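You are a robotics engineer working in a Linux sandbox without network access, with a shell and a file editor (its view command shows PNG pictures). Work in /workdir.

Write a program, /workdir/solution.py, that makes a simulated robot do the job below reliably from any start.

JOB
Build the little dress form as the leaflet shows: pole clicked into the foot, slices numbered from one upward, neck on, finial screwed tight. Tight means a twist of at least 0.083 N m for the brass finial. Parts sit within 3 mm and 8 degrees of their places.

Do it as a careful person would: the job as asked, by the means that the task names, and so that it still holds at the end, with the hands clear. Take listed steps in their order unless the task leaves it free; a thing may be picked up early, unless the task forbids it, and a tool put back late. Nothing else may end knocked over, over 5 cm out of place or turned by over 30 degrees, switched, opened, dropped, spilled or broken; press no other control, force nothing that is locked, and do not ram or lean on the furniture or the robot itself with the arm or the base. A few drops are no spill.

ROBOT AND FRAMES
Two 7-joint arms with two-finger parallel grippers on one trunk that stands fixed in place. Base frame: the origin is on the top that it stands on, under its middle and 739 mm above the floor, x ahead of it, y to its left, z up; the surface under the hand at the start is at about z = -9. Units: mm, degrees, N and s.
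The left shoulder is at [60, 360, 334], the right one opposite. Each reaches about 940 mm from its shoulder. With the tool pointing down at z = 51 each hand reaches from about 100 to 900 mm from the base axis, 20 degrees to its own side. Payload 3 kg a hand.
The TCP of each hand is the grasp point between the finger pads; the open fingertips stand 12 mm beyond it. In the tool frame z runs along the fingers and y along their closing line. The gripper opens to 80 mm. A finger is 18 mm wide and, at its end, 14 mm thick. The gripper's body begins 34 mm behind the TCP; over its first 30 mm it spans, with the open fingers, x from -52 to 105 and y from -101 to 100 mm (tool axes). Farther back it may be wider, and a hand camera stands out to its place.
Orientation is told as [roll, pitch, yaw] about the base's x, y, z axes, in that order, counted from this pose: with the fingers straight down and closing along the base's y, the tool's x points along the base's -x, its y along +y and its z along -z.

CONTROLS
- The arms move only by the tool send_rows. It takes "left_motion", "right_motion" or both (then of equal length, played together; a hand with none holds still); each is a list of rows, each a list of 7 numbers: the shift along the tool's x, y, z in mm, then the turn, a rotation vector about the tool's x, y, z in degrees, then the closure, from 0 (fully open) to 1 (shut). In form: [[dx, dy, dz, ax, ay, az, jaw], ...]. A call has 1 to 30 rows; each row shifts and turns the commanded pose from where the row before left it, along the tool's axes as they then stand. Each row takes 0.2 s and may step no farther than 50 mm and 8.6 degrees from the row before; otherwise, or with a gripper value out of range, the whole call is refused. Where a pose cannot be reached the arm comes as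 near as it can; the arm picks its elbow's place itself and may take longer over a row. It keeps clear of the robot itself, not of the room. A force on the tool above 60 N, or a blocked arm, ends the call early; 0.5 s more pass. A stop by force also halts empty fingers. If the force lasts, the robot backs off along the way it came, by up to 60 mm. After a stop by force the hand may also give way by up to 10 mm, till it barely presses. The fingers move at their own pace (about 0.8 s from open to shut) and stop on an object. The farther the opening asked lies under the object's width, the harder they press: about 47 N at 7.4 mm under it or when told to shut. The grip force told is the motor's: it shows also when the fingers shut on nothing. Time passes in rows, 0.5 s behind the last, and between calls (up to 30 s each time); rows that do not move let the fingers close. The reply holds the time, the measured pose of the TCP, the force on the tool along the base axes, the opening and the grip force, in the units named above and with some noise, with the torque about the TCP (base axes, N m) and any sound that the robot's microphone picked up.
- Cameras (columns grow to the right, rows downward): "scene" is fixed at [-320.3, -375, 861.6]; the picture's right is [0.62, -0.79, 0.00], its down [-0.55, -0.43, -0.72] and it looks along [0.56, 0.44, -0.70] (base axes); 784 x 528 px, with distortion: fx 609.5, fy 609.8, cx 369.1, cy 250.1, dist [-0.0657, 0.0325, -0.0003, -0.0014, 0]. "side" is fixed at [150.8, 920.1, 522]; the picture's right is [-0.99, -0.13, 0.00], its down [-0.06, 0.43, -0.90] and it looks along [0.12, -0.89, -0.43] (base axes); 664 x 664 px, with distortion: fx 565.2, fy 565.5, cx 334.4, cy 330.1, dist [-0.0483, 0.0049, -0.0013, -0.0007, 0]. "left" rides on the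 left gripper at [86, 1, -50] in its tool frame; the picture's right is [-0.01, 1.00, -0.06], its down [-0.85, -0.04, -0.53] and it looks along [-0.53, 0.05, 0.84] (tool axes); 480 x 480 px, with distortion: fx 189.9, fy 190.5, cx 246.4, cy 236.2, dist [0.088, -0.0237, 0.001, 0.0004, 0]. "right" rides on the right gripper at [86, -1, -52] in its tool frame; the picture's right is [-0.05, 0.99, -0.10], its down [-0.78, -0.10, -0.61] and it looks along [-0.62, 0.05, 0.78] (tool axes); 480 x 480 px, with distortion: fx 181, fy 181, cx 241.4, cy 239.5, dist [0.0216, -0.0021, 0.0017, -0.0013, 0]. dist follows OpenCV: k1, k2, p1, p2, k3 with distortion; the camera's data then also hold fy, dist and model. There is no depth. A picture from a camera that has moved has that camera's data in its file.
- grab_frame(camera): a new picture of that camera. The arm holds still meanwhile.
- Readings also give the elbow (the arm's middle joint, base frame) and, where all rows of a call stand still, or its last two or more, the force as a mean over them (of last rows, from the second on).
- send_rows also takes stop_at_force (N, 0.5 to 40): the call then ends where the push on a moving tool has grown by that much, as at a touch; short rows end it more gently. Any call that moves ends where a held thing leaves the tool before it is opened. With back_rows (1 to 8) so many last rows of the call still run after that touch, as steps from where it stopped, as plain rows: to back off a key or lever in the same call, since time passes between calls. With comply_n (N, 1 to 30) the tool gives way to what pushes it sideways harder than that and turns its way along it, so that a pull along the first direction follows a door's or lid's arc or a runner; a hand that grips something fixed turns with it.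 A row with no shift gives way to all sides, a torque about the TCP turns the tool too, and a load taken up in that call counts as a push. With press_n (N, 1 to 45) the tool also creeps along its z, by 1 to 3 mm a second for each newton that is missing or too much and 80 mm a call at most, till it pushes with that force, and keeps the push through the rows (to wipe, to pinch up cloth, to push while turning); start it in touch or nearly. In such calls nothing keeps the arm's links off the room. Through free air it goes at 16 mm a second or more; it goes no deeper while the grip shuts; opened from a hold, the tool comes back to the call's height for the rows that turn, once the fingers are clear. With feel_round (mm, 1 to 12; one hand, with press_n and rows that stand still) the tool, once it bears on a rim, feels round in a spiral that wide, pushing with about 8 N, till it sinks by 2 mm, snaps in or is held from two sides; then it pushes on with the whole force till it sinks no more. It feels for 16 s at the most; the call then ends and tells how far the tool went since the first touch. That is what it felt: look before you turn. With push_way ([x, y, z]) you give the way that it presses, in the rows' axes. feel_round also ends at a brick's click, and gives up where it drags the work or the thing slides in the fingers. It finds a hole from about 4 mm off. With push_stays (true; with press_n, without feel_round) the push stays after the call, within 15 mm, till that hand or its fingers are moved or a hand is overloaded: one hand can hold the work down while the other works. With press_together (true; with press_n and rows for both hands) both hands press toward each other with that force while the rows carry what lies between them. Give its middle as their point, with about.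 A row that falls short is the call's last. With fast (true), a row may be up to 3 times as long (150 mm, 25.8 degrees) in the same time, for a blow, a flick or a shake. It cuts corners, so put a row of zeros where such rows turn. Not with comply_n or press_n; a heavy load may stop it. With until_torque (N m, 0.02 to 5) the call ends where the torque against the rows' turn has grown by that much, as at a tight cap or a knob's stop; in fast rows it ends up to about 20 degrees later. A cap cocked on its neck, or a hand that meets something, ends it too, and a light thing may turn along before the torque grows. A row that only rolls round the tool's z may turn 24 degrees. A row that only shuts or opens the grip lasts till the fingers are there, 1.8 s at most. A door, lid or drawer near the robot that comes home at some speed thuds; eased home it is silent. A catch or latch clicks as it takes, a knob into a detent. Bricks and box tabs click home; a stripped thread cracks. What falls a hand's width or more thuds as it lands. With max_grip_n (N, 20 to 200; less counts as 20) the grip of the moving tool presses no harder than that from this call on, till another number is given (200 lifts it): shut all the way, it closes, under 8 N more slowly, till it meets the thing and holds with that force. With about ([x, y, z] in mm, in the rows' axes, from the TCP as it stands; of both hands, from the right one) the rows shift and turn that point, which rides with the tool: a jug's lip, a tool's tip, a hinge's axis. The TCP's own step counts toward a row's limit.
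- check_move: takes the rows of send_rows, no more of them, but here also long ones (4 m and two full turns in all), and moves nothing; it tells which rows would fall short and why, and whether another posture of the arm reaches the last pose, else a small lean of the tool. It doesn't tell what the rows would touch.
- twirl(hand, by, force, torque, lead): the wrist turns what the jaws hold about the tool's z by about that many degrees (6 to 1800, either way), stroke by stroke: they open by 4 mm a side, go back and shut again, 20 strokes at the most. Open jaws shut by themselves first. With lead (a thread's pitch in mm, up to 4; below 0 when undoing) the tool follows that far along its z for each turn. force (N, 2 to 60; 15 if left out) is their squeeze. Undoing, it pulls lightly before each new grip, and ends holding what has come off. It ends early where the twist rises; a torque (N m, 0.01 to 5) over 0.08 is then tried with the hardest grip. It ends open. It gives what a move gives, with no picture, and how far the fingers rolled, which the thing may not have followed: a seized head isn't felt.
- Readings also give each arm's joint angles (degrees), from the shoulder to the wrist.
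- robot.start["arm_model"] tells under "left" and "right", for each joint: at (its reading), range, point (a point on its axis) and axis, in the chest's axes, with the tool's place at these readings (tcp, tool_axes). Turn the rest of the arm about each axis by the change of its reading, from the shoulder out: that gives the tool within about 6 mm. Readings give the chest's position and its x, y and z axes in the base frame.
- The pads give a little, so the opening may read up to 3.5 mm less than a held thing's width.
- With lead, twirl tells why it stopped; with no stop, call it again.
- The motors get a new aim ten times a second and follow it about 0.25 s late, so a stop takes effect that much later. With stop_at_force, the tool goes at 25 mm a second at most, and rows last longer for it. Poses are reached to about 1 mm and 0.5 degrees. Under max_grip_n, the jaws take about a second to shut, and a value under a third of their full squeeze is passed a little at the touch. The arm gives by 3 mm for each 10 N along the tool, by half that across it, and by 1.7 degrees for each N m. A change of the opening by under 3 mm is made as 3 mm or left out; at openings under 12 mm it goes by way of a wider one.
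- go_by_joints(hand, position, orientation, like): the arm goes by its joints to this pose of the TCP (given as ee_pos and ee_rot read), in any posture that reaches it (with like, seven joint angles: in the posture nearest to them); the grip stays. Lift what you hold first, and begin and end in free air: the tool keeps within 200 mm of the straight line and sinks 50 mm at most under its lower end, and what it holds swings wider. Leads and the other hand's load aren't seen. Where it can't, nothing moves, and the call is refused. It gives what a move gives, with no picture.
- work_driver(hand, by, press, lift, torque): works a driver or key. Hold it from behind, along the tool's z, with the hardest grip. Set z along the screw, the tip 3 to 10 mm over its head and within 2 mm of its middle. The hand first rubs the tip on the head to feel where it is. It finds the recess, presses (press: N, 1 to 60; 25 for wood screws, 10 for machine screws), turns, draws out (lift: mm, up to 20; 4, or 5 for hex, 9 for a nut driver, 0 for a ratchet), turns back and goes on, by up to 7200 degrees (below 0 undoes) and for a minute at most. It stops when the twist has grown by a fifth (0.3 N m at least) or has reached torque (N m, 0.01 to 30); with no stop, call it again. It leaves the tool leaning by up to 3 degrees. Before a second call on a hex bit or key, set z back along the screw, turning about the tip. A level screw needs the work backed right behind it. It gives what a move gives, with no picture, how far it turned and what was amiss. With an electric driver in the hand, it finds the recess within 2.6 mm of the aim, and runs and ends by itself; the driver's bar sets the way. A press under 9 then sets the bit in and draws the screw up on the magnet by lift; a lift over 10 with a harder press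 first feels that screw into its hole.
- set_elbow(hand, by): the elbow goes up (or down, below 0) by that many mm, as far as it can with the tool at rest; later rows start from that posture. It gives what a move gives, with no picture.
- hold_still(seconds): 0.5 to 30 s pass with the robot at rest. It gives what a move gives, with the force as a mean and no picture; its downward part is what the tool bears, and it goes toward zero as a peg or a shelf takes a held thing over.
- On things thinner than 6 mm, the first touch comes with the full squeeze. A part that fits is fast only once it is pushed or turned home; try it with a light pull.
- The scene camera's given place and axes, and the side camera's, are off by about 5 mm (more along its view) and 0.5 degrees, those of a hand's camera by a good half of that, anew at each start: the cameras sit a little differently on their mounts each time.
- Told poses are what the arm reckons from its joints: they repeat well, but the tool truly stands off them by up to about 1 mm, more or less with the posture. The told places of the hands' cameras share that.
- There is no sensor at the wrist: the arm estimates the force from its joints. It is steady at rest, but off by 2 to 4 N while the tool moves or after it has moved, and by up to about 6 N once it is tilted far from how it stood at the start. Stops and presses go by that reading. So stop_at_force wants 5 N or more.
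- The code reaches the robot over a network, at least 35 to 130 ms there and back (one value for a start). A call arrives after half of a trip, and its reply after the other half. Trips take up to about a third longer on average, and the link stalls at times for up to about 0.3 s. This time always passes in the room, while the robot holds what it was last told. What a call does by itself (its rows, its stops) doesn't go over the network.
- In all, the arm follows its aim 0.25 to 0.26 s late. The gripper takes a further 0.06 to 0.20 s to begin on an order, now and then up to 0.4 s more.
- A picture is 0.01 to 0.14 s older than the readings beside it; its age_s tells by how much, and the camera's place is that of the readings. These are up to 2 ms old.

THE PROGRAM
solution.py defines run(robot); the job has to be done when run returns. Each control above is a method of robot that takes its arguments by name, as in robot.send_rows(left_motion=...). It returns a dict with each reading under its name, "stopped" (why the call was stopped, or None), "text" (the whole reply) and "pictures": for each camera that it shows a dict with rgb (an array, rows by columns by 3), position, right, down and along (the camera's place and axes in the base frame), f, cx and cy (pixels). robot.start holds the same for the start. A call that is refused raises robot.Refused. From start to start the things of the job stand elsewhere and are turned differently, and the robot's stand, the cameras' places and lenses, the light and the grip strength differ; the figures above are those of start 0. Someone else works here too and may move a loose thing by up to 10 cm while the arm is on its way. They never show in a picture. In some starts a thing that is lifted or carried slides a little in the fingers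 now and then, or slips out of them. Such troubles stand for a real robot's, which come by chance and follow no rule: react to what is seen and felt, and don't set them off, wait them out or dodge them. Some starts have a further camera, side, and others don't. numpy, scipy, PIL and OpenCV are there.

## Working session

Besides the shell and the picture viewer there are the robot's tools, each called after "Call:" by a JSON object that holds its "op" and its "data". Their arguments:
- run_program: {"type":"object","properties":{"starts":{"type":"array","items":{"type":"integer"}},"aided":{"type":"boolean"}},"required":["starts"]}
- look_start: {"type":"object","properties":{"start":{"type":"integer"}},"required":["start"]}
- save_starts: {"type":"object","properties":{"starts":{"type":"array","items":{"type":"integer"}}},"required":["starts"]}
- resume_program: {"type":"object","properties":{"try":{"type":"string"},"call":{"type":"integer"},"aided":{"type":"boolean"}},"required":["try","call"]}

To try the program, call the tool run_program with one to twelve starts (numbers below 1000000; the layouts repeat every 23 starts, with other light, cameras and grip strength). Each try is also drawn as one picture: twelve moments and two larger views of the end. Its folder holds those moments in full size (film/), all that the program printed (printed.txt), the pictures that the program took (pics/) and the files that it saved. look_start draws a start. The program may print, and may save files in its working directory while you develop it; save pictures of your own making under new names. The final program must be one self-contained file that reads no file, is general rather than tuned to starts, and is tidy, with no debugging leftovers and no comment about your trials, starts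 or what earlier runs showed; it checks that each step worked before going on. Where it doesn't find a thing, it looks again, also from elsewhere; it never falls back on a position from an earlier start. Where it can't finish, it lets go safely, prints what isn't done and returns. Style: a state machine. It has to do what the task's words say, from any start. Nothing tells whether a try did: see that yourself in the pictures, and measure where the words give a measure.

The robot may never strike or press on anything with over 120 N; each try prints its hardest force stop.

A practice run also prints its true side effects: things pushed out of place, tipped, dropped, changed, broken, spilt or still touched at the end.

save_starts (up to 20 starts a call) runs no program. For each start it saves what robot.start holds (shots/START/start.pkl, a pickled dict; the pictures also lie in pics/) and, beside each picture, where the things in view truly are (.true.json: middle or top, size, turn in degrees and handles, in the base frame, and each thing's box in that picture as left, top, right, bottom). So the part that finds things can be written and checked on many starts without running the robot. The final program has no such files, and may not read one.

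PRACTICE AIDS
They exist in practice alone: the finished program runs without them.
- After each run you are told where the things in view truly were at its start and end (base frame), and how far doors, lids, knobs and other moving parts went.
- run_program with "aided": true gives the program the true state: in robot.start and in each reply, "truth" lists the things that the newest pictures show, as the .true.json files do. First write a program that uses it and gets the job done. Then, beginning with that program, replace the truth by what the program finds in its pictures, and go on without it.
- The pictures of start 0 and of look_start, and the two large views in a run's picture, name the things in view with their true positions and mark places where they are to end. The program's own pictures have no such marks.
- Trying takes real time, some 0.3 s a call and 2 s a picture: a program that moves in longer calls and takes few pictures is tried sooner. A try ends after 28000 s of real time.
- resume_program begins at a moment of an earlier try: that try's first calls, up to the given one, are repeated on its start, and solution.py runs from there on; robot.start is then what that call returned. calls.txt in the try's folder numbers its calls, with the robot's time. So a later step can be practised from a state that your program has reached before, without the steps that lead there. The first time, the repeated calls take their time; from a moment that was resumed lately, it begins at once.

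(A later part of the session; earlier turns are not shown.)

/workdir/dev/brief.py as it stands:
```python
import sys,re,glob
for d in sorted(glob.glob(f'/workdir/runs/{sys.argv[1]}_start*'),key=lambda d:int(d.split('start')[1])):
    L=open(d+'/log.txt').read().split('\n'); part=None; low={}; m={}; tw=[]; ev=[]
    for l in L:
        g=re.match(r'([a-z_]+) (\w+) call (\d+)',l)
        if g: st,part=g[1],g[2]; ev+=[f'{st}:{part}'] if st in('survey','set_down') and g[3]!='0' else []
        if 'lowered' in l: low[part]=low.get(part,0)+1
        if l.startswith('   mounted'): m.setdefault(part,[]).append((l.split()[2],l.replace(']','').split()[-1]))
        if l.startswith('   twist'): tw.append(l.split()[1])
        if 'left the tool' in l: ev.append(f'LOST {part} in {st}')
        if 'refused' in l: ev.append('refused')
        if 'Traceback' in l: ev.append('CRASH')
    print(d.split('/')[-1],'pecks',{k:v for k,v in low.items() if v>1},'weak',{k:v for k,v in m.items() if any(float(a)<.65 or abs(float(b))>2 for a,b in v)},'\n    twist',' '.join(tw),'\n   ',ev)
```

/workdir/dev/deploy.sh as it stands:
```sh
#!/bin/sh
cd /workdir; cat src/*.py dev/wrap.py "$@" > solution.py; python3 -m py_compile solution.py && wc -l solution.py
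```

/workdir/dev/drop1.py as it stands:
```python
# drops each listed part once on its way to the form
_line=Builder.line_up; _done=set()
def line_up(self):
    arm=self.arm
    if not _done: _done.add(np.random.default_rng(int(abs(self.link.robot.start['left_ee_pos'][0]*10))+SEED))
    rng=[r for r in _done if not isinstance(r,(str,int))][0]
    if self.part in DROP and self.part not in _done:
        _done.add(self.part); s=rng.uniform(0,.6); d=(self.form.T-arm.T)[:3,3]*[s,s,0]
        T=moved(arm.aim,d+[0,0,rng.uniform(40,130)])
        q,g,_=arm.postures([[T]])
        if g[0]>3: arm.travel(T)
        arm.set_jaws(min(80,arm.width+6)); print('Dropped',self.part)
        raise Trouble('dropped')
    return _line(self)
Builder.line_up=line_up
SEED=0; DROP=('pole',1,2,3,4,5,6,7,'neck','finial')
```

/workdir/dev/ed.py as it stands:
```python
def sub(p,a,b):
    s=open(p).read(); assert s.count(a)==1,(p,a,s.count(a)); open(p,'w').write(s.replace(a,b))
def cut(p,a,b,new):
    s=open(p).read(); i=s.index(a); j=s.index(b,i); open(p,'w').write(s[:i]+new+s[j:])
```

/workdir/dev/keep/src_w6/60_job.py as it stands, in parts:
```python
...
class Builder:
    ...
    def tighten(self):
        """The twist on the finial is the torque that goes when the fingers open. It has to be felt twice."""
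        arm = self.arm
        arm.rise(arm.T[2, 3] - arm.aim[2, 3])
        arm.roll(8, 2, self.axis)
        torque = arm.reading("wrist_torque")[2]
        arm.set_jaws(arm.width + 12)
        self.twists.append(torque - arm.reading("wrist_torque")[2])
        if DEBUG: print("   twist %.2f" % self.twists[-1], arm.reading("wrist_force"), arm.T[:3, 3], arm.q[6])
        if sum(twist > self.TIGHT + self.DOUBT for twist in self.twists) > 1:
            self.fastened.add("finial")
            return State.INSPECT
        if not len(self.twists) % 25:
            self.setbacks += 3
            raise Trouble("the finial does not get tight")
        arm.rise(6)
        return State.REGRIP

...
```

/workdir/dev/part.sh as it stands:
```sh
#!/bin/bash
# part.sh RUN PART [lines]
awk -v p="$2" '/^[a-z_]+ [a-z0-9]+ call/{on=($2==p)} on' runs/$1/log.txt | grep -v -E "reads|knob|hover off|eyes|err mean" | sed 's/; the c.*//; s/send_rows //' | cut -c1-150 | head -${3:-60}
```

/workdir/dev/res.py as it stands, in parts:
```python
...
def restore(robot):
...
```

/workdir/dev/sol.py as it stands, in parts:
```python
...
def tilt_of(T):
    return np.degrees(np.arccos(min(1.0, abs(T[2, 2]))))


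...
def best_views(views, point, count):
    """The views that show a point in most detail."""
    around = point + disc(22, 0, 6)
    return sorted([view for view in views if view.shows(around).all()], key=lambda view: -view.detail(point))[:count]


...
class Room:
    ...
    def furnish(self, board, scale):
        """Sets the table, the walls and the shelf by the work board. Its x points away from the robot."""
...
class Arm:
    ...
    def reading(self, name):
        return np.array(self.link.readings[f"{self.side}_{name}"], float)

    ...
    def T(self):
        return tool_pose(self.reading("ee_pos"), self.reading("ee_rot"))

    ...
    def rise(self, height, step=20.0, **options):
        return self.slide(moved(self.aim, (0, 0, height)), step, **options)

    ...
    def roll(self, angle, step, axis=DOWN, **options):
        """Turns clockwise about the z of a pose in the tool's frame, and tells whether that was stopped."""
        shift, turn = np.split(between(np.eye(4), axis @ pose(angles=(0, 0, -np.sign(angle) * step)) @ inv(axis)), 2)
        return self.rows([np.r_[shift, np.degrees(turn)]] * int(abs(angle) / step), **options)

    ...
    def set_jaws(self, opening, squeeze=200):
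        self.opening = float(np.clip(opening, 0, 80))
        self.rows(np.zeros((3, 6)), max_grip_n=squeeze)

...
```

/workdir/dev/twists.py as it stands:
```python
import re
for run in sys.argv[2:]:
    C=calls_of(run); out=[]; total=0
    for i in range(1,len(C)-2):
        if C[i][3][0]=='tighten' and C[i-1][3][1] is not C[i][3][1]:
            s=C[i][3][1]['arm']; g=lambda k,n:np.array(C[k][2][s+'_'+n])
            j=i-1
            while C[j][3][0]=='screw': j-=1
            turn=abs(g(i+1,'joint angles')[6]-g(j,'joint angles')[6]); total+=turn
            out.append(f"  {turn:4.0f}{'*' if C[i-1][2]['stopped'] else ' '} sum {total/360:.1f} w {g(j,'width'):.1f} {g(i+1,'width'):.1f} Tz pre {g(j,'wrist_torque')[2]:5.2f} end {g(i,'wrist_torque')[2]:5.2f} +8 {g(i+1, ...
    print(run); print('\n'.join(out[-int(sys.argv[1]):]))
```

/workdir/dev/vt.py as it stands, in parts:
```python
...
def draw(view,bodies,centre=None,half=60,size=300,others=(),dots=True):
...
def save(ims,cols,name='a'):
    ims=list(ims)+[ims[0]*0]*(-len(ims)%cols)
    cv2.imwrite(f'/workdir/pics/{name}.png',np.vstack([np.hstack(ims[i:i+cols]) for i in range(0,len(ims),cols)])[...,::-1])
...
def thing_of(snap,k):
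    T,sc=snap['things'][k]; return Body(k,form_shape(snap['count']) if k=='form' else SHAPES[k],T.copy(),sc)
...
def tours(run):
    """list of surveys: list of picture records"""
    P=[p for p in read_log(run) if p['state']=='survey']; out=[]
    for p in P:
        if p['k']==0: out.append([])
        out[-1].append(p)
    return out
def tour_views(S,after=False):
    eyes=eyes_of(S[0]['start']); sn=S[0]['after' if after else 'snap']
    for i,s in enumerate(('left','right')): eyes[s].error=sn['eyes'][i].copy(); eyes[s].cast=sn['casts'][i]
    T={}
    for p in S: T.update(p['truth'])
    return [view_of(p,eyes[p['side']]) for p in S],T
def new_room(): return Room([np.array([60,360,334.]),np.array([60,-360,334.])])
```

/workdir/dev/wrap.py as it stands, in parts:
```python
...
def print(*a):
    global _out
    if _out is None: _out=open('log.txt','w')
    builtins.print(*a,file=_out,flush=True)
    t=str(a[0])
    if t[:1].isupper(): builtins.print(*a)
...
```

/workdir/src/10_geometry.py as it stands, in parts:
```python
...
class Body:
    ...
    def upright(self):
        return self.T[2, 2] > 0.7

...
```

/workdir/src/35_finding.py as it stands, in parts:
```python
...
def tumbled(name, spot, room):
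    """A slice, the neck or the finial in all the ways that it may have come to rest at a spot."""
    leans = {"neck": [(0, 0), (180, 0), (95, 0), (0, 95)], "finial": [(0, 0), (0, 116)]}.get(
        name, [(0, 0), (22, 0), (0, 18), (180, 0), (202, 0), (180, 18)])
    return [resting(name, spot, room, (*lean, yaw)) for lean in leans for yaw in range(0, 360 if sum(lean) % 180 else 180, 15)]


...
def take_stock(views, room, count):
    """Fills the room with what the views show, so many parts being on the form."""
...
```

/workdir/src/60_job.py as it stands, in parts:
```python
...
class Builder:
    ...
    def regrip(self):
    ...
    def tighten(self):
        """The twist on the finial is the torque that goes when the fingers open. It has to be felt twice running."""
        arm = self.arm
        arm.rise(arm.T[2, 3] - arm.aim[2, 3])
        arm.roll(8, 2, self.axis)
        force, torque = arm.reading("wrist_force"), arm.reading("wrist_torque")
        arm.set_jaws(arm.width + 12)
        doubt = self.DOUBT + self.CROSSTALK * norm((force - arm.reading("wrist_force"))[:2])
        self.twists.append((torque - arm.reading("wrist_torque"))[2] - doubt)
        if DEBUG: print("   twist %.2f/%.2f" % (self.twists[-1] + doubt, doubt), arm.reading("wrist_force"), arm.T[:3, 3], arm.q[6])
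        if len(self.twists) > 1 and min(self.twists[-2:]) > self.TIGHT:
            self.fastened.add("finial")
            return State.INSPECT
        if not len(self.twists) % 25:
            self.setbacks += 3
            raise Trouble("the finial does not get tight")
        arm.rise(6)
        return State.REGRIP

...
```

```bash
cd /workdir && python3 - <<'E'
exec(open('dev/ed.py').read())
J='src/60_job.py'
sub('src/10_geometry.py',"return self.T[2, 2] > 0.7","return bool(self.T[2, 2] > 0.7)")
E
grep -n -E "\] \* " src/*.py | grep -v -E "\[[^]]*[:0-9]\] \* |\] \* (form|self|room|body)\.scale|\] \* UP" ; python3 dev/brief.py 039; sed 's/^SEED=0.*/SEED=1; DROP=(8,"neck","finial")/; s/if self.part in DROP and/if self.part in DROP and can_mount(arm.held) and/' dev/drop1.py > dev/drop2.py; dev/deploy.sh dev/drop2.py
```

```text
src/10_geometry.py:132:        self.loops = [(*mark, 1) for mark in marks] + [(underside, 0, -1)] * (underside is not None)
src/30_views.py:115:        return body.world(ends[:, 0] + self.share[:, None] * (ends[:, 1] - ends[:, 0]))
src/30_views.py:138:        spots = pixels[:, None] + offsets[:, None] * across
src/30_views.py:181:            normal[np.ix_(columns, columns)] += J.T @ (weights[:, None] * J)
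src/35_finding.py:83:        return layer * ((labels == 0) | (np.bincount(labels.ravel())[labels] * self.STEP ** 2 < 22000))
src/35_finding.py:87:        away = norm(np.stack(np.meshgrid(*[span(outer + 10, self.STEP)] * 2)), axis=0)
src/35_finding.py:160:            form = max(turned, key=lambda body: sweep(body, seen[:4], [], *[[0]] * 6))
src/35_finding.py:233:    guesses = sorted(guesses, key=lambda body: -sweep(body, seen[:4], others, span(12, 2), span(12, 2), *[[0]] * 4,
src/35_finding.py:273:    x, y = np.meshgrid(*[span(80, layout.STEP)] * 2)
src/35_finding.py:296:        sweep(pole, seen, [], span(27, 3), span(27, 3), *[[0]] * 4, frame=home.T)
src/35_finding.py:318:    ends = [pole] + [pole.at(pole.T @ pose(157.7 * UP, (180, 0, 0)))] * (not pole.upright)
src/40_kinematics.py:72:            step[:, :3, :3] = Rotation.from_rotvec(turn[:, None] * axis).as_matrix()
src/50_room.py:214:                if (self.clearance(nodes[a] + share[:, None] * (nodes[b] - nodes[a])) < least).any():
src/50_room.py:266:        turned = Rotation.from_rotvec(np.arange(count)[:, None] * turn / count)
src/50_room.py:289:        return self.rows([np.r_[shift, np.degrees(turn)]] * int(abs(angle) / step), **options)
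src/55_grips.py:199:    leans = [lean for lean in (0, 15, 28, 38, 48, 60, 70) if lean <= slant] + [slant] * int(slant > 70)
src/60_job.py:122:        holds = [Hold.LOW, Hold.WALL] * (self.slippery and body.upright) + [Hold.SIDES, Hold.SNUG]
src/60_job.py:123:        holds += [Hold.WALL] * (body.name in SLICES)
039_start0 pecks {} weak {'2': [('0.83', '4.28'), ('0.88', '0.51')], '3': [('0.79', '2.21')]} 
    twist  
    ['survey:pole', 'survey:1', 'survey:2', 'survey:2', 'survey:3', 'survey:4', 'survey:5', 'survey:6', 'set_down:6', 'survey:7', 'CRASH']
039_start6 pecks {} weak {'pole': [('0.6', '-1.15')]} 
    twist  
    ['survey:pole', 'survey:1', 'survey:2', 'survey:2', 'survey:3', 'survey:4', 'survey:5', 'survey:6', 'survey:7', 'CRASH']
039_start8 pecks {} weak {} 
    twist  
    ['survey:pole', 'survey:1', 'survey:2', 'set_down:2', 'refused', 'refused', 'refused', 'survey:2', 'survey:3', 'survey:4', 'set_down:4', 'survey:4', 'survey:5', 'survey:6', 'survey:7', 'CRASH']
039_start15 pecks {'pole': 7, '7': 2} weak {'2': [('0.8', '2.14')]} 
    twist  
    ['survey:pole', 'survey:1', 'survey:2', 'survey:3', 'survey:4', 'survey:5', 'survey:6', 'survey:7', 'CRASH']
2019 solution.py
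```

Call:
{"op": "run_program", "data": {"starts": [1,2,3,16,21,22], "aided": true}}

```text
start 1: the program ran to its end; ended at 1240 s after 680 calls; force stops 0; side effects: none; picture: runs/040_start1/film.png
truly, at the start (base frame, mm): iron foot middle [322.0, -90.0, 33.0], turned 19.0 degrees; number one slice middle [373.0, -372.0, 12.0], turned 34.0 degrees; number two slice middle [281.0, 117.0, 12.0], turned -58.0 degrees; number three slice middle [202.0, -127.0, 10.0], turned -173.0 degrees; number four slice middle [504.0, 198.0, 11.0], turned -157.0 degrees; number five slice middle [451.0, -1.0, 12.0], turned -89.0 degrees; number six slice middle [377.0, -226.0, 12.0], turned -91.0 degrees; number seven slice middle [419.0, 97.0, 12.0], turned -74.0 degrees; number eight slice middle [486.0, -329.0, 12.0], turned 93.0 degrees; wooden neck middle [422.0, 211.0, 13.0], turned 35.0 degrees; flat pole middle [464.0, -181.0, 97.0], turned -87.0 degrees; brass finial middle [206.0, 213.0, 19.0], turned 128.0 degrees; leaflet middle [627.0, -161.0, 131.0], turned -87.0 degrees
truly, at the end (base frame, mm): iron foot middle [323.0, -90.0, 33.0], turned 19.0 degrees; number one slice middle [322.0, -90.0, 70.0], turned 19.0 degrees; number two slice middle [322.0, -90.0, 85.0], turned -161.0 degrees; number three slice middle [323.0, -90.0, 101.0], turned -161.0 degrees; number four slice middle [323.0, -90.0, 117.0], turned -161.0 degrees; number five slice middle [323.0, -90.0, 133.0], turned -161.0 degrees; number six slice middle [323.0, -89.0, 149.0], turned 19.0 degrees; number seven slice middle [323.0, -90.0, 164.0], turned -161.0 degrees; number eight slice middle [323.0, -90.0, 180.0], turned 18.0 degrees; wooden neck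 middle [322.0, -90.0, 197.0], turned 18.0 degrees; flat pole middle [323.0, -90.0, 128.0], turned 19.0 degrees; brass finial middle [275.0, 117.0, 18.0], turned 155.0 degrees; leaflet middle [627.0, -161.0, 131.0], turned -87.0 degrees
LINE_UP: the right arm was stopped on its way
FETCH: the fingers missed slice 8
Dropped 8
LINE_UP: dropped
Dropped neck
LINE_UP: dropped
INSPECT: the neck is not to be seen in its place
Dropped finial
LINE_UP: dropped
SURVEY: the finial is neither in its place nor to be seen on the bench
SURVEY: the finial is neither in its place nor to be seen on the bench
SURVEY: the finial is neither in its place nor to be seen on the bench
SURVEY: the finial is neither in its place nor to be seen on the bench
SURVEY: the finial is neither in its place nor to be seen on the bench
SURVEY: the finial is neither in its place nor to be seen on the bench
SURVEY: the finial is neither in its place nor to be seen on the bench
SURVEY: the finial is neither in its place nor to be seen on the bench
Not done: the finial

start 2: the program ran to its end; ended at 1034 s after 573 calls; force stops 0; side effects: none; picture: runs/040_start2/film.png
truly, at the start (base frame, mm): iron foot middle [395.0, -51.0, 26.0], turned -1.0 degrees; number one slice middle [218.0, -55.0, 7.0], turned 89.0 degrees; number two slice middle [348.0, -250.0, 7.0], turned 47.0 degrees; number three slice middle [245.0, 48.0, 7.0], turned -88.0 degrees; number four slice middle [372.0, 233.0, 7.0], turned -45.0 degrees; number five slice middle [445.0, 140.0, 7.0], turned -41.0 degrees; number six slice middle [365.0, 68.0, 7.0], turned 138.0 degrees; number seven slice middle [219.0, -235.0, 7.0], turned -5.0 degrees; number eight slice middle [337.0, -414.0, 4.0],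 turned -107.0 degrees; wooden neck middle [439.0, 258.0, 8.0], turned 28.0 degrees; flat pole middle [423.0, -167.0, 86.0], turned -88.0 degrees; brass finial middle [479.0, 221.0, 13.0], turned 104.0 degrees; leaflet middle [615.0, -129.0, 126.0], turned -98.0 degrees; orange t-shirt middle [359.0, 440.0, 24.0], its own corners (two of the hem, then the upper outer ends) [[370.0, 405.0, 0.0], [375.0, 431.0, -5.0], [448.0, 491.0, -5.0], [256.0, 418.0, -5.0]], the middle of its top edge [344.0, 484.0, -5.0], 21% lying open; blue work board middle [341.0, -60.0, 8.0], turned -93.0 degrees
truly, at the end (base frame, mm): iron foot middle [396.0, -52.0, 26.0], turned -2.0 degrees; number one slice middle [396.0, -52.0, 61.0], turned -1.0 degrees; number two slice middle [396.0, -52.0, 75.0], turned 0.0 degrees; number three slice middle [396.0, -52.0, 90.0], turned 180.0 degrees; number four slice middle [396.0, -51.0, 105.0], turned -1.0 degrees; number five slice middle [396.0, -51.0, 120.0], turned -1.0 degrees; number six slice middle [396.0, -52.0, 135.0], turned -180.0 degrees; number seven slice middle [396.0, -52.0, 150.0], turned -1.0 degrees; number eight slice middle [396.0, -52.0, 164.0], turned -1.0 degrees; wooden neck middle [396.0, -52.0, 180.0], turned -1.0 degrees; flat pole middle [396.0, -52.0, 116.0], turned -1.0 degrees; brass finial middle [396.0, -52.0, 204.0], turned 26.0 degrees
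Dropped 8
LINE_UP: dropped
Dropped neck
LINE_UP: dropped
Dropped finial
LINE_UP: dropped
The dress form is built.

start 3: the program ran to its end; ended at 883 s after 535 calls; force stops 0; side effects: none; picture: runs/040_start3/film.png
truly, at the start (base frame, mm): iron foot middle [368.0, 106.0, 29.0], turned -148.0 degrees; number one slice middle [420.0, 274.0, 8.0], turned -173.0 degrees; number two slice middle [305.0, 246.0, 8.0], turned -92.0 degrees; number three slice middle [218.0, 0.0, 8.0], turned -114.0 degrees; number four slice middle [206.0, 315.0, 8.0], turned -132.0 degrees; number five slice middle [393.0, -37.0, 8.0], turned 150.0 degrees; number six slice middle [319.0, -217.0, 8.0], turned 128.0 degrees; number seven slice middle [204.0, 395.0, 8.0], turned 7.0 degrees; number eight slice middle [524.0, -177.0, 8.0], turned -11.0 degrees; wooden neck middle [392.0, 414.0, 9.0], turned 175.0 degrees; flat pole middle [458.0, -2.0, 93.0], turned -88.0 degrees; brass finial middle [246.0, 247.0, 15.0], turned -127.0 degrees; leaflet middle [612.0, 177.0, 126.0], turned -83.0 degrees; blue work board middle [352.0, 96.0, 9.0], turned -84.0 degrees
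truly, at the end (base frame, mm): iron foot middle [368.0, 105.0, 29.0], turned 176.0 degrees; number one slice middle [368.0, 105.0, 66.0], turned 176.0 degrees; number two slice middle [367.0, 105.0, 81.0], turned 177.0 degrees; number three slice middle [367.0, 105.0, 97.0], turned 176.0 degrees; number four slice middle [367.0, 105.0, 113.0], turned 176.0 degrees; number five slice middle [367.0, 105.0, 129.0], turned 177.0 degrees; number six slice middle [367.0, 104.0, 145.0], turned -3.0 degrees; number seven slice middle [368.0, 105.0, 161.0], turned -4.0 degrees; number eight slice middle [367.0, 104.0, 177.0], turned -4.0 degrees; wooden neck middle [368.0, 104.0, 194.0], turned 176.0 degrees; flat pole middle [368.0, 105.0, 125.0], turned 176.0 degrees; brass finial middle [368.0, 105.0, 219.0], turned 139.0 degrees; leaflet middle [612.0, 177.0, 126.0], turned -83.0 degrees
INSPECT: slice 4 is not to be seen in its place
FETCH: the fingers missed slice 8
Dropped 8
LINE_UP: dropped
Dropped neck
LINE_UP: dropped
Dropped finial
LINE_UP: dropped
The dress form is built.

start 16: the program ran to its end; ended at 1046 s after 619 calls; force stops 0; side effects: none; picture: runs/040_start16/film.png
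truly, at the start (base frame, mm): iron foot middle [319.0, -82.0, 26.0], turned -96.0 degrees; number one slice middle [409.0, -375.0, 7.0], turned -40.0 degrees; number two slice middle [263.0, 154.0, 7.0], turned -37.0 degrees; number three slice middle [438.0, -11.0, 7.0], turned 113.0 degrees; number four slice middle [228.0, 221.0, 7.0], turned 18.0 degrees; number five slice middle [436.0, 121.0, 7.0], turned -78.0 degrees; number six slice middle [207.0, -143.0, 7.0], turned 48.0 degrees; number seven slice middle [314.0, -207.0, 7.0], turned 106.0 degrees; number eight slice middle [291.0, -425.0, 5.0], turned 48.0 degrees; wooden neck middle [479.0, 163.0, 8.0], turned 50.0 degrees; flat pole middle [389.0, -196.0, 86.0], turned 82.0 degrees; brass finial middle [389.0, 266.0, 8.0], turned 177.0 degrees; leaflet middle [589.0, -78.0, 126.0], turned -96.0 degrees; blue work board middle [316.0, -83.0, 8.0], turned -98.0 degrees
truly, at the end (base frame, mm): iron foot middle [319.0, -83.0, 26.0], turned -97.0 degrees; number one slice middle [319.0, -83.0, 61.0], turned 83.0 degrees; number two slice middle [319.0, -83.0, 75.0], turned 82.0 degrees; number three slice middle [318.0, -83.0, 90.0], turned 82.0 degrees; number four slice middle [318.0, -83.0, 105.0], turned -98.0 degrees; number five slice middle [319.0, -83.0, 120.0], turned -98.0 degrees; number six slice middle [319.0, -83.0, 135.0], turned -97.0 degrees; number seven slice middle [319.0, -83.0, 150.0], turned -100.0 degrees; number eight slice middle [318.0, -83.0, 164.0], turned -97.0 degrees; wooden neck middle [319.0, -83.0, 180.0], turned -100.0 degrees; flat pole middle [319.0, -83.0, 116.0], turned 83.0 degrees; brass finial middle [319.0, -83.0, 204.0], turned -67.0 degrees
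LINE_UP: the right arm was stopped on its way
LOWER: slice 5 did not go onto the form
Dropped 8
LINE_UP: dropped
Dropped neck
LINE_UP: dropped
FETCH: the neck is not where it was
Dropped finial
LINE_UP: dropped
The dress form is built.

start 21: the program ran to its end; ended at 1092 s after 617 calls; force stops 0; side effects: none; picture: runs/040_start21/film.png
truly, at the start (base frame, mm): iron foot middle [371.0, -68.0, 26.0], turned 104.0 degrees; number one slice middle [334.0, 67.0, 6.0], turned 55.0 degrees; number two slice middle [307.0, -381.0, 6.0], turned -5.0 degrees; number three slice middle [197.0, -57.0, 5.0], turned 54.0 degrees; number four slice middle [271.0, 243.0, 6.0], turned -95.0 degrees; number five slice middle [450.0, 61.0, 6.0], turned -16.0 degrees; number six slice middle [370.0, -219.0, 6.0], turned 64.0 degrees; number seven slice middle [245.0, 91.0, 6.0], turned -84.0 degrees; number eight slice middle [503.0, -396.0, 6.0], turned -173.0 degrees; wooden neck middle [225.0, 175.0, 7.0], turned -157.0 degrees; flat pole middle [447.0, -177.0, 90.0], turned 91.0 degrees; brass finial middle [394.0, 246.0, 12.0], turned -33.0 degrees; leaflet middle [622.0, -44.0, 124.0], turned -85.0 degrees
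truly, at the end (base frame, mm): iron foot middle [371.0, -67.0, 26.0], turned 94.0 degrees; number one slice middle [371.0, -67.0, 63.0], turned -86.0 degrees; number two slice middle [371.0, -67.0, 79.0], turned -89.0 degrees; number three slice middle [371.0, -67.0, 94.0], turned 93.0 degrees; number four slice middle [371.0, -67.0, 110.0], turned 91.0 degrees; number five slice middle [371.0, -67.0, 126.0], turned -86.0 degrees; number six slice middle [371.0, -67.0, 142.0], turned 94.0 degrees; number seven slice middle [371.0, -67.0, 158.0], turned -86.0 degrees; number eight slice middle [371.0, -67.0, 174.0], turned -86.0 degrees; wooden neck middle [371.0, -67.0, 190.0], turned 94.0 degrees; flat pole middle [371.0, -67.0, 122.0], turned -86.0 degrees; brass finial middle [371.0, -67.0, 216.0], turned -2.0 degrees
FETCH: slice 3 is not where it was
LINE_UP: the left arm was stopped on its way
Dropped 8
LINE_UP: dropped
Dropped neck
LINE_UP: dropped
Dropped finial
LINE_UP: dropped
The dress form is built.

start 22: the program ran to its end; ended at 858 s after 508 calls; force stops 0; side effects: none; picture: runs/040_start22/film.png
truly, at the start (base frame, mm): iron foot middle [375.0, -2.0, 33.0], turned -86.0 degrees; number one slice middle [454.0, 357.0, 12.0], turned 122.0 degrees; number two slice middle [399.0, 137.0, 13.0], turned -116.0 degrees; number three slice middle [223.0, -100.0, 11.0], turned 100.0 degrees; number four slice middle [454.0, 84.0, 13.0], turned -149.0 degrees; number five slice middle [261.0, 314.0, 13.0], turned -98.0 degrees; number six slice middle [389.0, -318.0, 13.0], turned -179.0 degrees; number seven slice middle [351.0, -165.0, 13.0], turned -86.0 degrees; number eight slice middle [477.0, -262.0, 13.0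], turned 33.0 degrees; wooden neck middle [376.0, 325.0, 14.0], turned -150.0 degrees; flat pole middle [465.0, -93.0, 95.0], turned 91.0 degrees; brass finial middle [338.0, 293.0, 20.0], turned -156.0 degrees; leaflet middle [641.0, 81.0, 132.0], turned -91.0 degrees; blue work board middle [371.0, 10.0, 14.0], turned -89.0 degrees
truly, at the end (base frame, mm): iron foot middle [376.0, -3.0, 33.0], turned -87.0 degrees; number one slice middle [376.0, -3.0, 69.0], turned -86.0 degrees; number two slice middle [376.0, -3.0, 84.0], turned -82.0 degrees; number three slice middle [375.0, -3.0, 99.0], turned -86.0 degrees; number four slice middle [376.0, -3.0, 114.0], turned -86.0 degrees; number five slice middle [375.0, -3.0, 130.0], turned 94.0 degrees; number six slice middle [375.0, -3.0, 145.0], turned -85.0 degrees; number seven slice middle [375.0, -3.0, 160.0], turned -86.0 degrees; number eight slice middle [376.0, -2.0, 176.0], turned 94.0 degrees; wooden neck middle [375.0, -3.0, 192.0], turned 94.0 degrees; flat pole middle [376.0, -3.0, 126.0], turned 94.0 degrees; brass finial middle [376.0, -3.0, 217.0], turned -56.0 degrees
Dropped 8
LINE_UP: dropped
Dropped neck
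LINE_UP: dropped
Dropped finial
LINE_UP: dropped
The dress form is built.
```

```bash
cd /workdir && dev/deploy.sh; python3 dev/brief.py 040; dev/part.sh 040_start1 finial 30;  ./py 5 040_start3 040_start21 040_start2 040_start16 040_start22 < dev/twists.py; ./py <<'E'
TT=tours('040_start1'); ims=[]
S=TT[-8]; V,T=tour_views(S,True); print(T['finial'])
for v in best_views(V,np.array(T['finial']['centre']),6): ims.append(draw(v,[],T['finial']['centre'],30,200))
save(ims,6)
E
```

```text
2003 solution.py
040_start1 pecks {'pole': 7, '5': 2, 'neck': 6} weak {'3': [('0.74', '2.45')], 'neck': [('0.4', '2.77'), ('0.84', '-0.47')], 'finial': [('0.25', '-0.57'), ('0.22', '-1.05'), ('0.24', '-0.17'), ('0.28', '-0.66'), ('0.31', '0.42'), ('0.25', '-1.92'), ('0.28', '-2.32'), ('0.22', '0.04')]} 
    twist  
    ['LOST 4 in line_up', 'survey:4', 'set_down:8', 'LOST 8 in set_down', 'survey:8', 'set_down:8', 'refused', 'survey:neck', 'survey:neck', 'survey:finial', 'survey:finial', 'survey:finial', 'survey:finial', 'survey:finial', 'survey:finial', 'survey:finial', 'survey:finial']
040_start2 pecks {'1': 2, '5': 2} weak {'1': [('0.93', '2.02')], '7': [('0.64', '1.43')], 'neck': [('0.56', '2.58')], 'finial': [('0.61', '0.45')]} 
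    twist 0.00/0.19 0.01/0.06 -0.02/0.05 0.00/0.04 -0.01/0.05 0.00/0.05 -0.01/0.05 0.00/0.05 0.02/0.05 -0.01/0.04 0.01/0.05 0.17/0.04 0.22/0.04 
    ['survey:8', 'set_down:8', 'survey:neck', 'survey:finial', 'set_down:finial', 'survey:finial', 'set_down:finial', 'survey:finial']
040_start3 pecks {'neck': 2} weak {'pole': [('0.85', '2.02')], '1': [('0.95', '2.71')], '4': [('0.74', '11.31'), ('0.88', '0.3')], '8': [('0.67', '2.26')]} 
    twist -0.01/0.05 0.01/0.07 -0.03/0.22 0.01/0.04 -0.01/0.19 0.00/0.04 -0.02/0.06 -0.01/0.05 0.39/0.08 0.06/0.33 0.12/0.05 0.36/0.06 0.17/0.24 0.19/0.09 0.35/0.05 
    ['survey:4', 'set_down:8', 'survey:8', 'survey:neck', 'survey:finial']
040_start16 pecks {'2': 2, '5': 8, '6': 4} weak {'pole': [('0.64', '0.25')], 'finial': [('0.62', '0.72')]} 
    twist 0.00/0.04 -0.01/0.06 -0.01/0.05 0.02/0.05 0.00/0.04 0.01/0.05 0.00/0.03 0.00/0.05 0.01/0.04 -0.01/0.04 0.02/0.08 0.32/0.08 0.35/0.08 
    ['LOST 2 in line_up', 'survey:2', 'set_down:8', 'survey:8', 'set_down:8', 'survey:neck', 'survey:neck', 'survey:finial']
040_start21 pecks {'neck': 5} weak {} 
    twist 0.04/0.08 0.06/0.05 -0.01/0.06 -0.01/0.06 -0.01/0.04 0.00/0.05 -0.05/0.19 -0.02/0.20 -0.01/0.06 0.01/0.05 -0.01/0.15 0.06/0.17 0.00/0.09 0.42/0.04 0.20/0.05 
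    ['survey:3', 'LOST 6 in line_up', 'survey:6', 'survey:8', 'set_down:8', 'survey:8', 'survey:neck', 'survey:finial']
040_start22 pecks {} weak {'neck': [('0.54', '1.47')]} 
    twist -0.23/0.17 -0.02/0.04 -0.01/0.04 0.01/0.04 0.02/0.23 0.03/0.04 -0.01/0.04 0.00/0.11 0.01/0.04 0.01/0.08 0.02/0.05 0.51/0.04 0.39/0.13 
    ['set_down:8', 'survey:8', 'set_down:8', 'survey:neck', 'survey:finial']
fetch finial call 458 pic 104 t 717.3
   recognise finial 0.88
   load 1 0.85 [ -0.78  -0.12 -11.62]
   held right [ -0.78  -0.12 -11.62] [-0.  -0.8 -0.1] w 27.4 tool [205.6 212.6  78.8] [  0.    0.1 148.8]
   ! 469 ['heard: thud']
Dropped finial
LINE_UP: dropped
recover finial call 469 pic 106 t 754.9
survey finial call 472 pic 106 t 759.2
   guess finial [277.14 108.32  13.81] [0.51, 0.55]
   guess finial [ 178.45 -282.48    2.94] [0.24, 0.36]
   guess finial [ 160.92 -254.25    4.7 ] [0.25, 0.26]
   guess finial [ 106.53 -243.83   -2.77] [0.22, 0.28]
   guess finial [ 588.   -399.5    11.04] [0.0, 0.0]
   mounted finial 0.25 [ 0.48 -0.1  -0.57]
SURVEY: the finial is neither in its place nor to be seen on the bench
recover finial call 495 pic 116 t 798.5
survey finial call 497 pic 116 t 817.3
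   guess finial [275.32 118.53  11.36] [0.49, 0.53]
   guess finial [ 588.   -399.5    11.12] [0.0, 0.0]
   guess finial [ 159.22 -258.61    7.86] [0.26, 0.28]
   guess finial [ 119.01 -249.59    5.76] [0.23, 0.26]
   guess finial [ 176.25 -303.05   -0.01] [0.27, 0.38]
   mounted finial 0.22 [ 0.22 -0.54 -1.05]
SURVEY: the finial is neither in its place nor to be seen on the bench
recover finial call 521 pic 126 t 860.7
survey finial call 523 pic 126 t 878.3
   guess finial [272.04 110.53  16.89] [0.51, 0.49]
   guess finial [ 176.3  -301.95    0.03] [0.23, 0.4]
   guess finial [ 105.06 -246.06   -5.37] [0.22, 0.28]
040_start3
    11* sum 6.1 w 27.7 27.0 Tz pre  0.00 end  0.01 +8  0.13 open  0.01 =>  0.12 dyaw  0.5 dF [ 0.1 -0.3 -0.2] dT [-0.01 -0.01] z 219.8 219.8 219.5 Fz 5.9 4.1
     8* sum 6.1 w 26.6 26.6 Tz pre  0.08 end  0.09 +8  0.35 open -0.01 =>  0.36 dyaw  0.8 dF [-0.3  0.4 -0.1] dT [ 0.03 -0.02] z 219.9 219.8 219.9 Fz 5.5 0.8
     8* sum 6.1 w 27.7 27.7 Tz pre  0.06 end -0.06 +8  0.12 open -0.05 =>  0.17 dyaw  0.6 dF [ 3.5 -0.7  0.2] dT [0.03 0.18] z 219.3 219.3 219.1 Fz 3.3 0.7
     9* sum 6.2 w 27.7 27.4 Tz pre  0.01 end  0.02 +8  0.16 open -0.03 =>  0.19 dyaw  0.5 dF [ 1.   0.4 -0.1] dT [-0.06  0.08] z 219.6 219.6 219.4 Fz 3.5 0.6
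    16* sum 6.2 w 27.4 26.6 Tz pre  0.07 end  0.09 +8  0.28 open -0.07 =>  0.35 dyaw  0.6 dF [ 0.4 -0.1  0. ] dT [-0.05  0.03] z 219.4 219.4 219.3 Fz 4.8 2.0
040_start21
   258  sum 5.2 w 27.3 27.3 Tz pre  0.20 end -0.02 +8  0.17 open  0.18 => -0.01 dyaw  0.0 dF [2.  0.4 2.7] dT [ 0.03 -0.03] z 216.1 216.1 215.4 Fz 5.7 5.8
   251  sum 5.9 w 27.6 27.6 Tz pre  0.21 end  0.10 +8  0.14 open  0.08 =>  0.06 dyaw -0.1 dF [2.4 0.1 2.7] dT [0.02 0.02] z 216.0 216.0 215.2 Fz 6.6 3.7
   258  sum 6.6 w 27.6 27.6 Tz pre  0.12 end  0.10 +8  0.11 open  0.11 =>  0.00 dyaw  0.0 dF [ 0.8 -0.6  2.8] dT [-0.09  0.02] z 215.5 215.5 214.8 Fz 5.2 2.6
    41* sum 6.7 w 26.7 26.7 Tz pre  0.20 end  0.13 +8  0.51 open  0.09 =>  0.42 dyaw  0.5 dF [0.2 0.1 0.4] dT [0.   0.03] z 216.2 216.1 216.0 Fz 6.1 0.7
     8* sum 6.8 w 27.6 27.6 Tz pre  0.08 end  0.12 +8  0.26 open  0.06 =>  0.20 dyaw  0.5 dF [ 0.2 -0.3  0.2] dT [ 0.03 -0.02] z 216.3 216.3 216.3 Fz 5.0 -1.1
040_start2
   252  sum 4.4 w 25.8 25.8 Tz pre  0.03 end -0.08 +8 -0.03 open -0.05 =>  0.02 dyaw  0.0 dF [ 0.  -0.3  0.2] dT [-0.01  0.03] z 205.1 205.1 204.4 Fz 5.1 5.1
    81* sum 4.6 w 25.2 24.9 Tz pre -0.11 end  0.01 +8 -0.09 open -0.08 => -0.01 dyaw  0.0 dF [0.  0.1 0.1] dT [-0.02 -0.01] z 205.0 204.9 204.5 Fz 6.0 1.3
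   259  sum 5.4 w 25.2 24.9 Tz pre -0.03 end -0.02 +8 -0.10 open -0.11 =>  0.01 dyaw  0.0 dF [ 0.  -0.3  0.3] dT [0.02 0.02] z 204.9 204.8 204.0 Fz 5.7 4.2
    82* sum 5.6 w 25.3 25.6 Tz pre -0.01 end  0.07 +8  0.15 open -0.02 =>  0.17 dyaw  0.6 dF [0.1 0.  0.2] dT [ 0.01 -0.01] z 204.9 204.9 204.1 Fz 5.7 1.0
    25* sum 5.7 w 25.8 25.5 Tz pre -0.15 end -0.15 +8  0.13 open -0.09 =>  0.22 dyaw  0.5 dF [-0.1 -0.1  0.1] dT [ 0.03 -0.01] z 204.5 204.4 203.6 Fz 5.2 1.5
040_start16
   255  sum 4.9 w 25.4 25.4 Tz pre -0.05 end  0.03 +8  0.03 open  0.02 =>  0.01 dyaw  0.0 dF [-0.1 -0.2 -0.1] dT [0.   0.01] z 205.8 205.8 205.0 Fz 4.7 5.8
   262  sum 5.7 w 25.7 25.7 Tz pre  0.07 end  0.01 +8  0.00 open  0.01 => -0.01 dyaw  0.0 dF [-0.1  0.2  0. ] dT [-0.06  0.01] z 205.7 205.6 205.0 Fz 5.2 5.0
   254  sum 6.4 w 25.7 25.7 Tz pre  0.07 end  0.14 +8  0.18 open  0.16 =>  0.02 dyaw  0.0 dF [0.3 0.7 0.2] dT [-0.02  0.01] z 205.8 205.8 205.2 Fz 5.0 5.9
    68* sum 6.6 w 25.4 25.7 Tz pre -0.03 end  0.03 +8  0.18 open -0.14 =>  0.32 dyaw  0.5 dF [-0.5 -0.6 -0.1] dT [ 0.02 -0.01] z 205.1 205.1 204.7 Fz 5.3 -0.2
     8* sum 6.6 w 25.4 25.7 Tz pre -0.08 end  0.03 +8  0.28 open -0.07 =>  0.35 dyaw  0.5 dF [0.8 0.  0.4] dT [-0.04  0.  ] z 205.4 205.4 205.3 Fz 5.1 0.8
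040_start22
   256  sum 5.0 w 26.0 26.0 Tz pre -0.05 end -0.20 +8 -0.12 open -0.13 =>  0.01 dyaw  0.0 dF [ 0.  -0.2  0. ] dT [0.01 0.01] z 217.0 217.2 216.2 Fz 5.5 4.5
   264  sum 5.8 w 25.8 25.8 Tz pre -0.10 end -0.24 +8 -0.03 open -0.04 =>  0.01 dyaw  0.0 dF [ 0.4 -0.7  0.2] dT [ 0.   -0.03] z 217.5 217.5 216.4 Fz 5.5 4.7
   272  sum 6.5 w 26.0 26.0 Tz pre -0.09 end -0.02 +8  0.05 open  0.03 =>  0.02 dyaw  0.0 dF [0.3 0.1 0.2] dT [0.01 0.  ] z 217.1 217.1 216.3 Fz 3.4 4.3
    32* sum 6.6 w 25.5 26.2 Tz pre  0.00 end -0.17 +8  0.39 open -0.12 =>  0.51 dyaw  1.1 dF [0.1 0.2 0.8] dT [-0.14  0.11] z 217.4 217.4 217.1 Fz 6.3 1.3
     8* sum 6.6 w 26.0 26.5 Tz pre -0.22 end -0.31 +8  0.23 open -0.16 =>  0.39 dyaw  0.6 dF [1.7 0.4 0.3] dT [-0.07 -0.14] z 217.3 217.3 217.2 Fz 3.7 2.7
{'name': 'brass finial', 'centre': [275.0, 117.0, 18.0], 'size': [28.0, 27.0, 30.0], 'yaw': 155.0, 'tilt': 90, 'foot_top_z': [4.0, 31.0]}
```

View /workdir/pics/a.png

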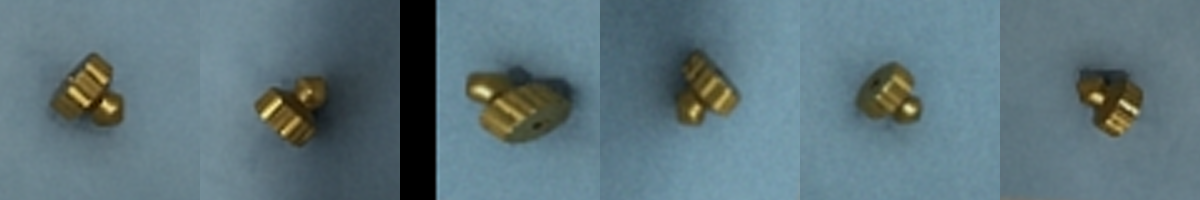

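```bash
cd /workdir && python3 - <<'E'
exec(open('dev/ed.py').read())
J='src/60_job.py'; F='src/35_finding.py'
sub(F,'"finial": [(0, 0), (0, 116)]','"finial": [(0, 0), (0, 90), (0, 116)]')
sub(J,"if len(self.twists) > 1 and min(self.twists[-2:]) > self.TIGHT:","if sum(twist > self.TIGHT for twist in self.twists[-4:]) > 1:")
sub(J,"It has to be felt twice running.","It has to be felt twice.")
E
./py <<'E'
sol.DEBUG=True
for S in tours('040_start1')[-8:-5]:
    V,T=tour_views(S,True); sn=S[0]['after']
    room=new_room(); room.furnish(sn['board'],sn['scale']); room.things={k:thing_of(sn,k) for k in sn['things'] if not isinstance(k,tuple)}
    take_stock(V,room,10); b=room.things.get('finial'); print(b and (b.middle,tilt_of(b.T)))
E
for a in "040_start1 pole" "039_start15 pole" "040_start16 5" "040_start16 6" "040_start21 neck" "040_start1 neck"; do echo == $a; dev/part.sh $a 200 | grep -E "held|form |lowered|^[A-Z]|mounted" | tail -14; done
```

```text
   guess finial [275.52 116.1   16.14] [0.52, 0.83]
(array([275.52, 116.11,  16.05]), np.float64(89.02028840802667))
   guess finial [275.3  115.88  16.  ] [0.49, 0.86]
(array([275.27, 115.93,  16.04]), np.float64(89.00486045835137))
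   guess finial [275.53 116.08  16.5 ] [0.52, 0.85]
(array([275.51, 116.1 ,  16.49]), np.float64(88.90726530597416))
== 040_start1 pole
   held right [  -0.99   -0.79 -149.52] [  0.3   0.  179.8] w 11.8 tool [ 464.4 -182.7  220.7] [ -0.2  -0.2 -87.1]
   held right [  -2.07   -0.85 -149.23] [  0.3  -0.1 179.8] w 11.8 tool [323.9 -89.8 222.7] [ 0.2  0.  19.3]
   lowered 0.3 [0. 0.] off [-0.47 -0.03]
   lowered 0.0 [0. 0.] off [0.36 0.35]
   lowered -0.3 [0.8 0. ] off [ 0.7  -0.43]
   lowered -0.3 [0.25 0.76] off [0.96 1.2 ]
   lowered 0.2 [-0.65  0.47] off [-0.36  0.09]
   lowered -0.5 [-0.65 -0.47] off [-1.25  0.44]
   lowered 19.4 [ 0.25 -0.76] off [ 0.33 -0.43]
   mounted pole 0.82 [-0.2  -0.26  1.69]
== 039_start15 pole
   held right [  -0.2     0.21 -146.42] [-0.1  0.3  0.5] w 11.5 tool [ 465.3 -138.2  207.8] [ 0.  -0.2 94.7]
Dropped pole
LINE_UP: dropped
   held left [   2.3    -0.12 -146.09] [  0.1   0.5 179.3] w 11.5 tool [ 428.1 -110.2  204.1] [ -0.2  -0.1 -84.6]
   held left [  -0.7     0.2  -146.02] [  0.1  -0.4 179.7] w 11.5 tool [353.8 -53.7 210.2] [  0.   -0.3 -74.2]
   lowered -0.1 [0. 0.] off [ 0.05 -0.14]
   lowered -0.5 [0. 0.] off [-0.35  0.06]
   lowered -0.4 [1.21 0.7 ] off [1.01 1.05]
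   lowered -0.7 [-0.29  1.37] off [-0.17  0.88]
   lowered -0.5 [-1.39  0.15] off [-0.04 -0.07]
   lowered 0.9 [-0.57 -1.28] off [-0.82 -0.99]
   lowered 19.8 [ 1.04 -0.94] off [ 0.27 -1.47]
   mounted pole 0.75 [-0.06  0.2  -0.26]
== 040_start16 5
   form 0.77 tip 0.81 [-0.15  0.06  0.14]
   held right [ -0.18   0.34 -12.33] [  -0.3   -0.4 -179.8] w 46.4 tool [318.5 -82.6 224.9] [-0.1 -0.4 83.3]
   lowered 12.1 [0. 0.] off [0.62 0.17]
   lowered 12.2 [0. 0.] off [-0.07 -0.51]
   lowered 11.9 [0.8 0. ] off [0.63 0.34]
   lowered 11.7 [0.25 0.76] off [-0.28  0.57]
   lowered 11.8 [-0.65  0.47] off [0.03 0.49]
   lowered 12.0 [-0.65 -0.47] off [-0.04  0.15]
   lowered 12.0 [ 0.25 -0.76] off [-0.07 -1.41]
LOWER: slice 5 did not go onto the form
   form 0.77 tip 0.80 [-0.17  0.02 -0.01]
   held right [  1.15   1.75 -11.3 ] [ -5.4  -0.4 179.9] w 46.4 tool [318.8 -84.9 223.3] [-5.5 -0.3 83.6]
   lowered 35.7 [0. 0.] off [-0.05  0.28]
   mounted 5 0.95 [ 0.72 -0.36 -0.28]
== 040_start16 6
   held left [ -2.07   0.25 -11.7 ] [-0.4  0.8 -0.1] w 52.3 tool [ 207.2 -142.9   75. ] [ 0.  -0.3 48.4]
   form 0.81 tip 0.81 [-0.05  0.06  0.11]
   held left [ -2.02   0.34 -11.71] [ 0.1  0.9 -0.2] w 52.3 tool [318.8 -84.1 223.5] [  0.1  -0.8 -96.1]
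   lowered 10.5 [0. 0.] off [0.04 0.24]
   lowered 9.9 [0. 0.] off [-0.56 -0.66]
   lowered 10.6 [0.8 0. ] off [0.87 0.3 ]
   lowered 37.9 [0.25 0.76] off [0.28 0.52]
   mounted 6 0.95 [-0.06  0.48  0.25]
== 040_start21 neck
   held right [ -0.97   0.36 -13.27] [  -0.5   -0.4 -180. ] w 29.7 tool [224.4 175.9  72.9] [  -0.1    0.6 -156.7]
Dropped neck
LINE_UP: dropped
   held left [ -2.15   0.18 -13.29] [-0.3  1.6 -0. ] w 29.4 tool [264.6 107.8  73.1] [ 0.1 -0.2 23.8]
   form 0.64 tip 0.69 [ 0.14 -0.11  0.04]
   held left [ -1.64  -0.07 -13.44] [-0.8  0.9 -0. ] w 29.4 tool [372.1 -68.5 236.9] [  0.8  -1.  -76.2]
   lowered 11.7 [0. 0.] off [ 0.47 -0.29]
   lowered 12.0 [0. 0.] off [ 0.07 -0.59]
   lowered 12.1 [1.21 0.7 ] off [0.67 0.51]
   lowered 12.3 [-0.29  1.37] off [-0.03  1.31]
   lowered 28.2 [-1.39  0.15] off [-0.53  0.21]
   mounted neck 0.8 [-0.5   0.59  0.37]
== 040_start1 neck
Dropped neck
LINE_UP: dropped
   held left [ -1.53   0.32 -12.11] [ 0.1  1.1 -0.2] w 30.7 tool [395.  121.9  78.5] [-0.1  0.  35.4]
   form 0.66 tip 0.69 [-0.68  0.29  0.16]
   held left [ -1.39   0.25 -12.21] [-0.1  1.   0.1] w 30.7 tool [323.6 -89.8 241.5] [-0.4 -1.1 18.7]
   lowered 11.9 [0. 0.] off [ 0.33 -0.82]
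   lowered 12.2 [0. 0.] off [-0.28  0.3 ]
   lowered 10.0 [1.21 0.7 ] off [1.63 0.95]
   lowered 11.6 [-0.29  1.37] off [0.03 0.95]
   lowered 12.0 [-1.39  0.15] off [-1.59  0.09]
   lowered 28.8 [-0.57 -1.28] off [-0.39 -0.71]
   mounted neck 0.4 [ 0.43 -0.68  2.77]
INSPECT: the neck is not to be seen in its place
   mounted neck 0.84 [-0.55 -0.42 -0.47]
```

```bash
cd /workdir && cat dev/mkresume.py; grep -E "^(regrip|inspect) finial" runs/038_start13/log.txt | tail -3; cat dev/exp.py | head -30
```

```text
# ./py RUN CALL STATE < dev/mkresume.py  -> dev/res.py
import base64
run,call,state=sys.argv[1],int(sys.argv[2]),sys.argv[3]
C=calls_of(run); st=dict(C[0][2]); st['pictures']={k:{a:b for a,b in p.items() if a!='rgb'} for k,p in st['pictures'].items()}; st.pop('truth',None)
name,snap=C[call+1][3]; rd={}
for c in C[1:call+1]:
    if not isinstance(c[2],str) and c[0]!='grab_frame': rd={k:v for k,v in c[2].items() if k not in('pictures','truth')}
print('snapshot of',name,'count',snap['count'],'first call of it:',min(i for i in range(1,len(C)) if C[i][3][1] is snap))
open('/workdir/dev/res.py','w').write(f'''
import base64
_ST,_SNAP,_RD=pickle.loads(base64.b64decode({base64.b64encode(pickle.dumps((st,snap,rd)))!r}))
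def restore(robot):
    spy=Spy(robot); spy.start=_ST; spy.n={call}; spy.put(('start',{{}},{{**_ST,'pictures':{{k:{{**p,'rgb':cv2.imencode('.png',np.zeros((2,2,3),'u1'))[1]}} for k,p in _ST['pictures'].items()}}}}))
    b=Builder(spy); s=_SNAP; b.link.readings.update(_RD); b.count=s['count']; b.surveys=s['surveys']; b.way=s['way']
    b.room.furnish(s['board'],s['scale'])
    b.room.things={{k:Body(k,form_shape(b.count) if k=='form' else SHAPES[k],T,sc) for k,(T,sc) in s['things'].items() if not isinstance(k,tuple)}}
    for a,e,c,(aim,o) in zip(b.arms,s['eyes'],s['casts'],s['aims']): a.eye.error,a.eye.cast,a.aim,a.opening=e,c,aim,o
    b.arm=b.arms[s['arm']=='right']
    if s['held']: b.arm.held=Body(s['held'][0],SHAPES[s['held'][0]],s['held'][1],s['scale'])
    return b
def run(robot):
    try: restore(robot).run(State.{state})
    except Exception: print(traceback.format_exc())
''')
regrip finial call 373 pic 56 t 615.6
regrip finial call 382 pic 56 t 630.0
inspect finial call 390 pic 56 t 640.0
def run(robot):
  try:
    b=restore(robot); arm=b.arm; b.axis=arm.held.T; arm.held=None; hits=0
    def feel(tag,relieve=True,by=12):
        if relieve: arm.rise(arm.T[2,3]-arm.aim[2,3])
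        arm.roll(by,3,b.axis)
        t,y,f,p=arm.reading('wrist_torque')[2],yaw_of(arm.T),arm.reading('wrist_force'),arm.T[:3,3]; q=arm.q; g=arm.reading('finger_force'); lag=wrap(y-yaw_of(arm.aim))
        arm.set_jaws(arm.width+12)
        tw=t-arm.reading('wrist_torque')[2]
        print('X',tag,'g %.0f twist %.2f spring %.2f lag %.2f'%(g,tw,wrap(y-yaw_of(arm.T)),lag),'dF',f-arm.reading('wrist_force'),'dp',p-arm.T[:3,3],'z %.1f'%p[2])
        return tw
    for k in range(26):
        if hits<2:
            arm.rise(-2); q=arm.q[6]
            s=arm.roll(arm.roll_room(1)-15,8,b.axis,until_torque=0.2)
            hits+=int(feel(f'stroke {s} {arm.q[6]-q:.0f}')>0.1)
        else:
            hits+=1
            if hits>9: break
            feel(f'again',hits%2,(12,24)[hits//2%2])
        arm.rise(6); b.twists=[1]*int(hits>5); b.regrip()
    b.inspect()
  except Exception: print(traceback.format_exc())
```

```bash
cd /workdir && ./py 038_start13 382 REGRIP < dev/mkresume.py && cat > dev/exp.py <<'E'
def run(robot):
  try:
    b=restore(robot); arm=b.arm; b.twists=[0]*21; b.regrip(); arm.rise(-7)
    for k in range(8):
        arm.roll(4,2); print('X',arm.reading('wrist_torque')[2],arm.reading('wrist_force'),arm.reading('finger_force'),b.link.sounds)
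    t=arm.reading('wrist_torque')[2]; arm.rise(7); arm.set_jaws(45); print('X open',arm.reading('wrist_torque')[2]); arm.rise(50)
  except Exception: print(traceback.format_exc())
E
dev/deploy.sh dev/res.py dev/exp.py
```

```text
snapshot of regrip count 10 first call of it: 383
2025 solution.py
```

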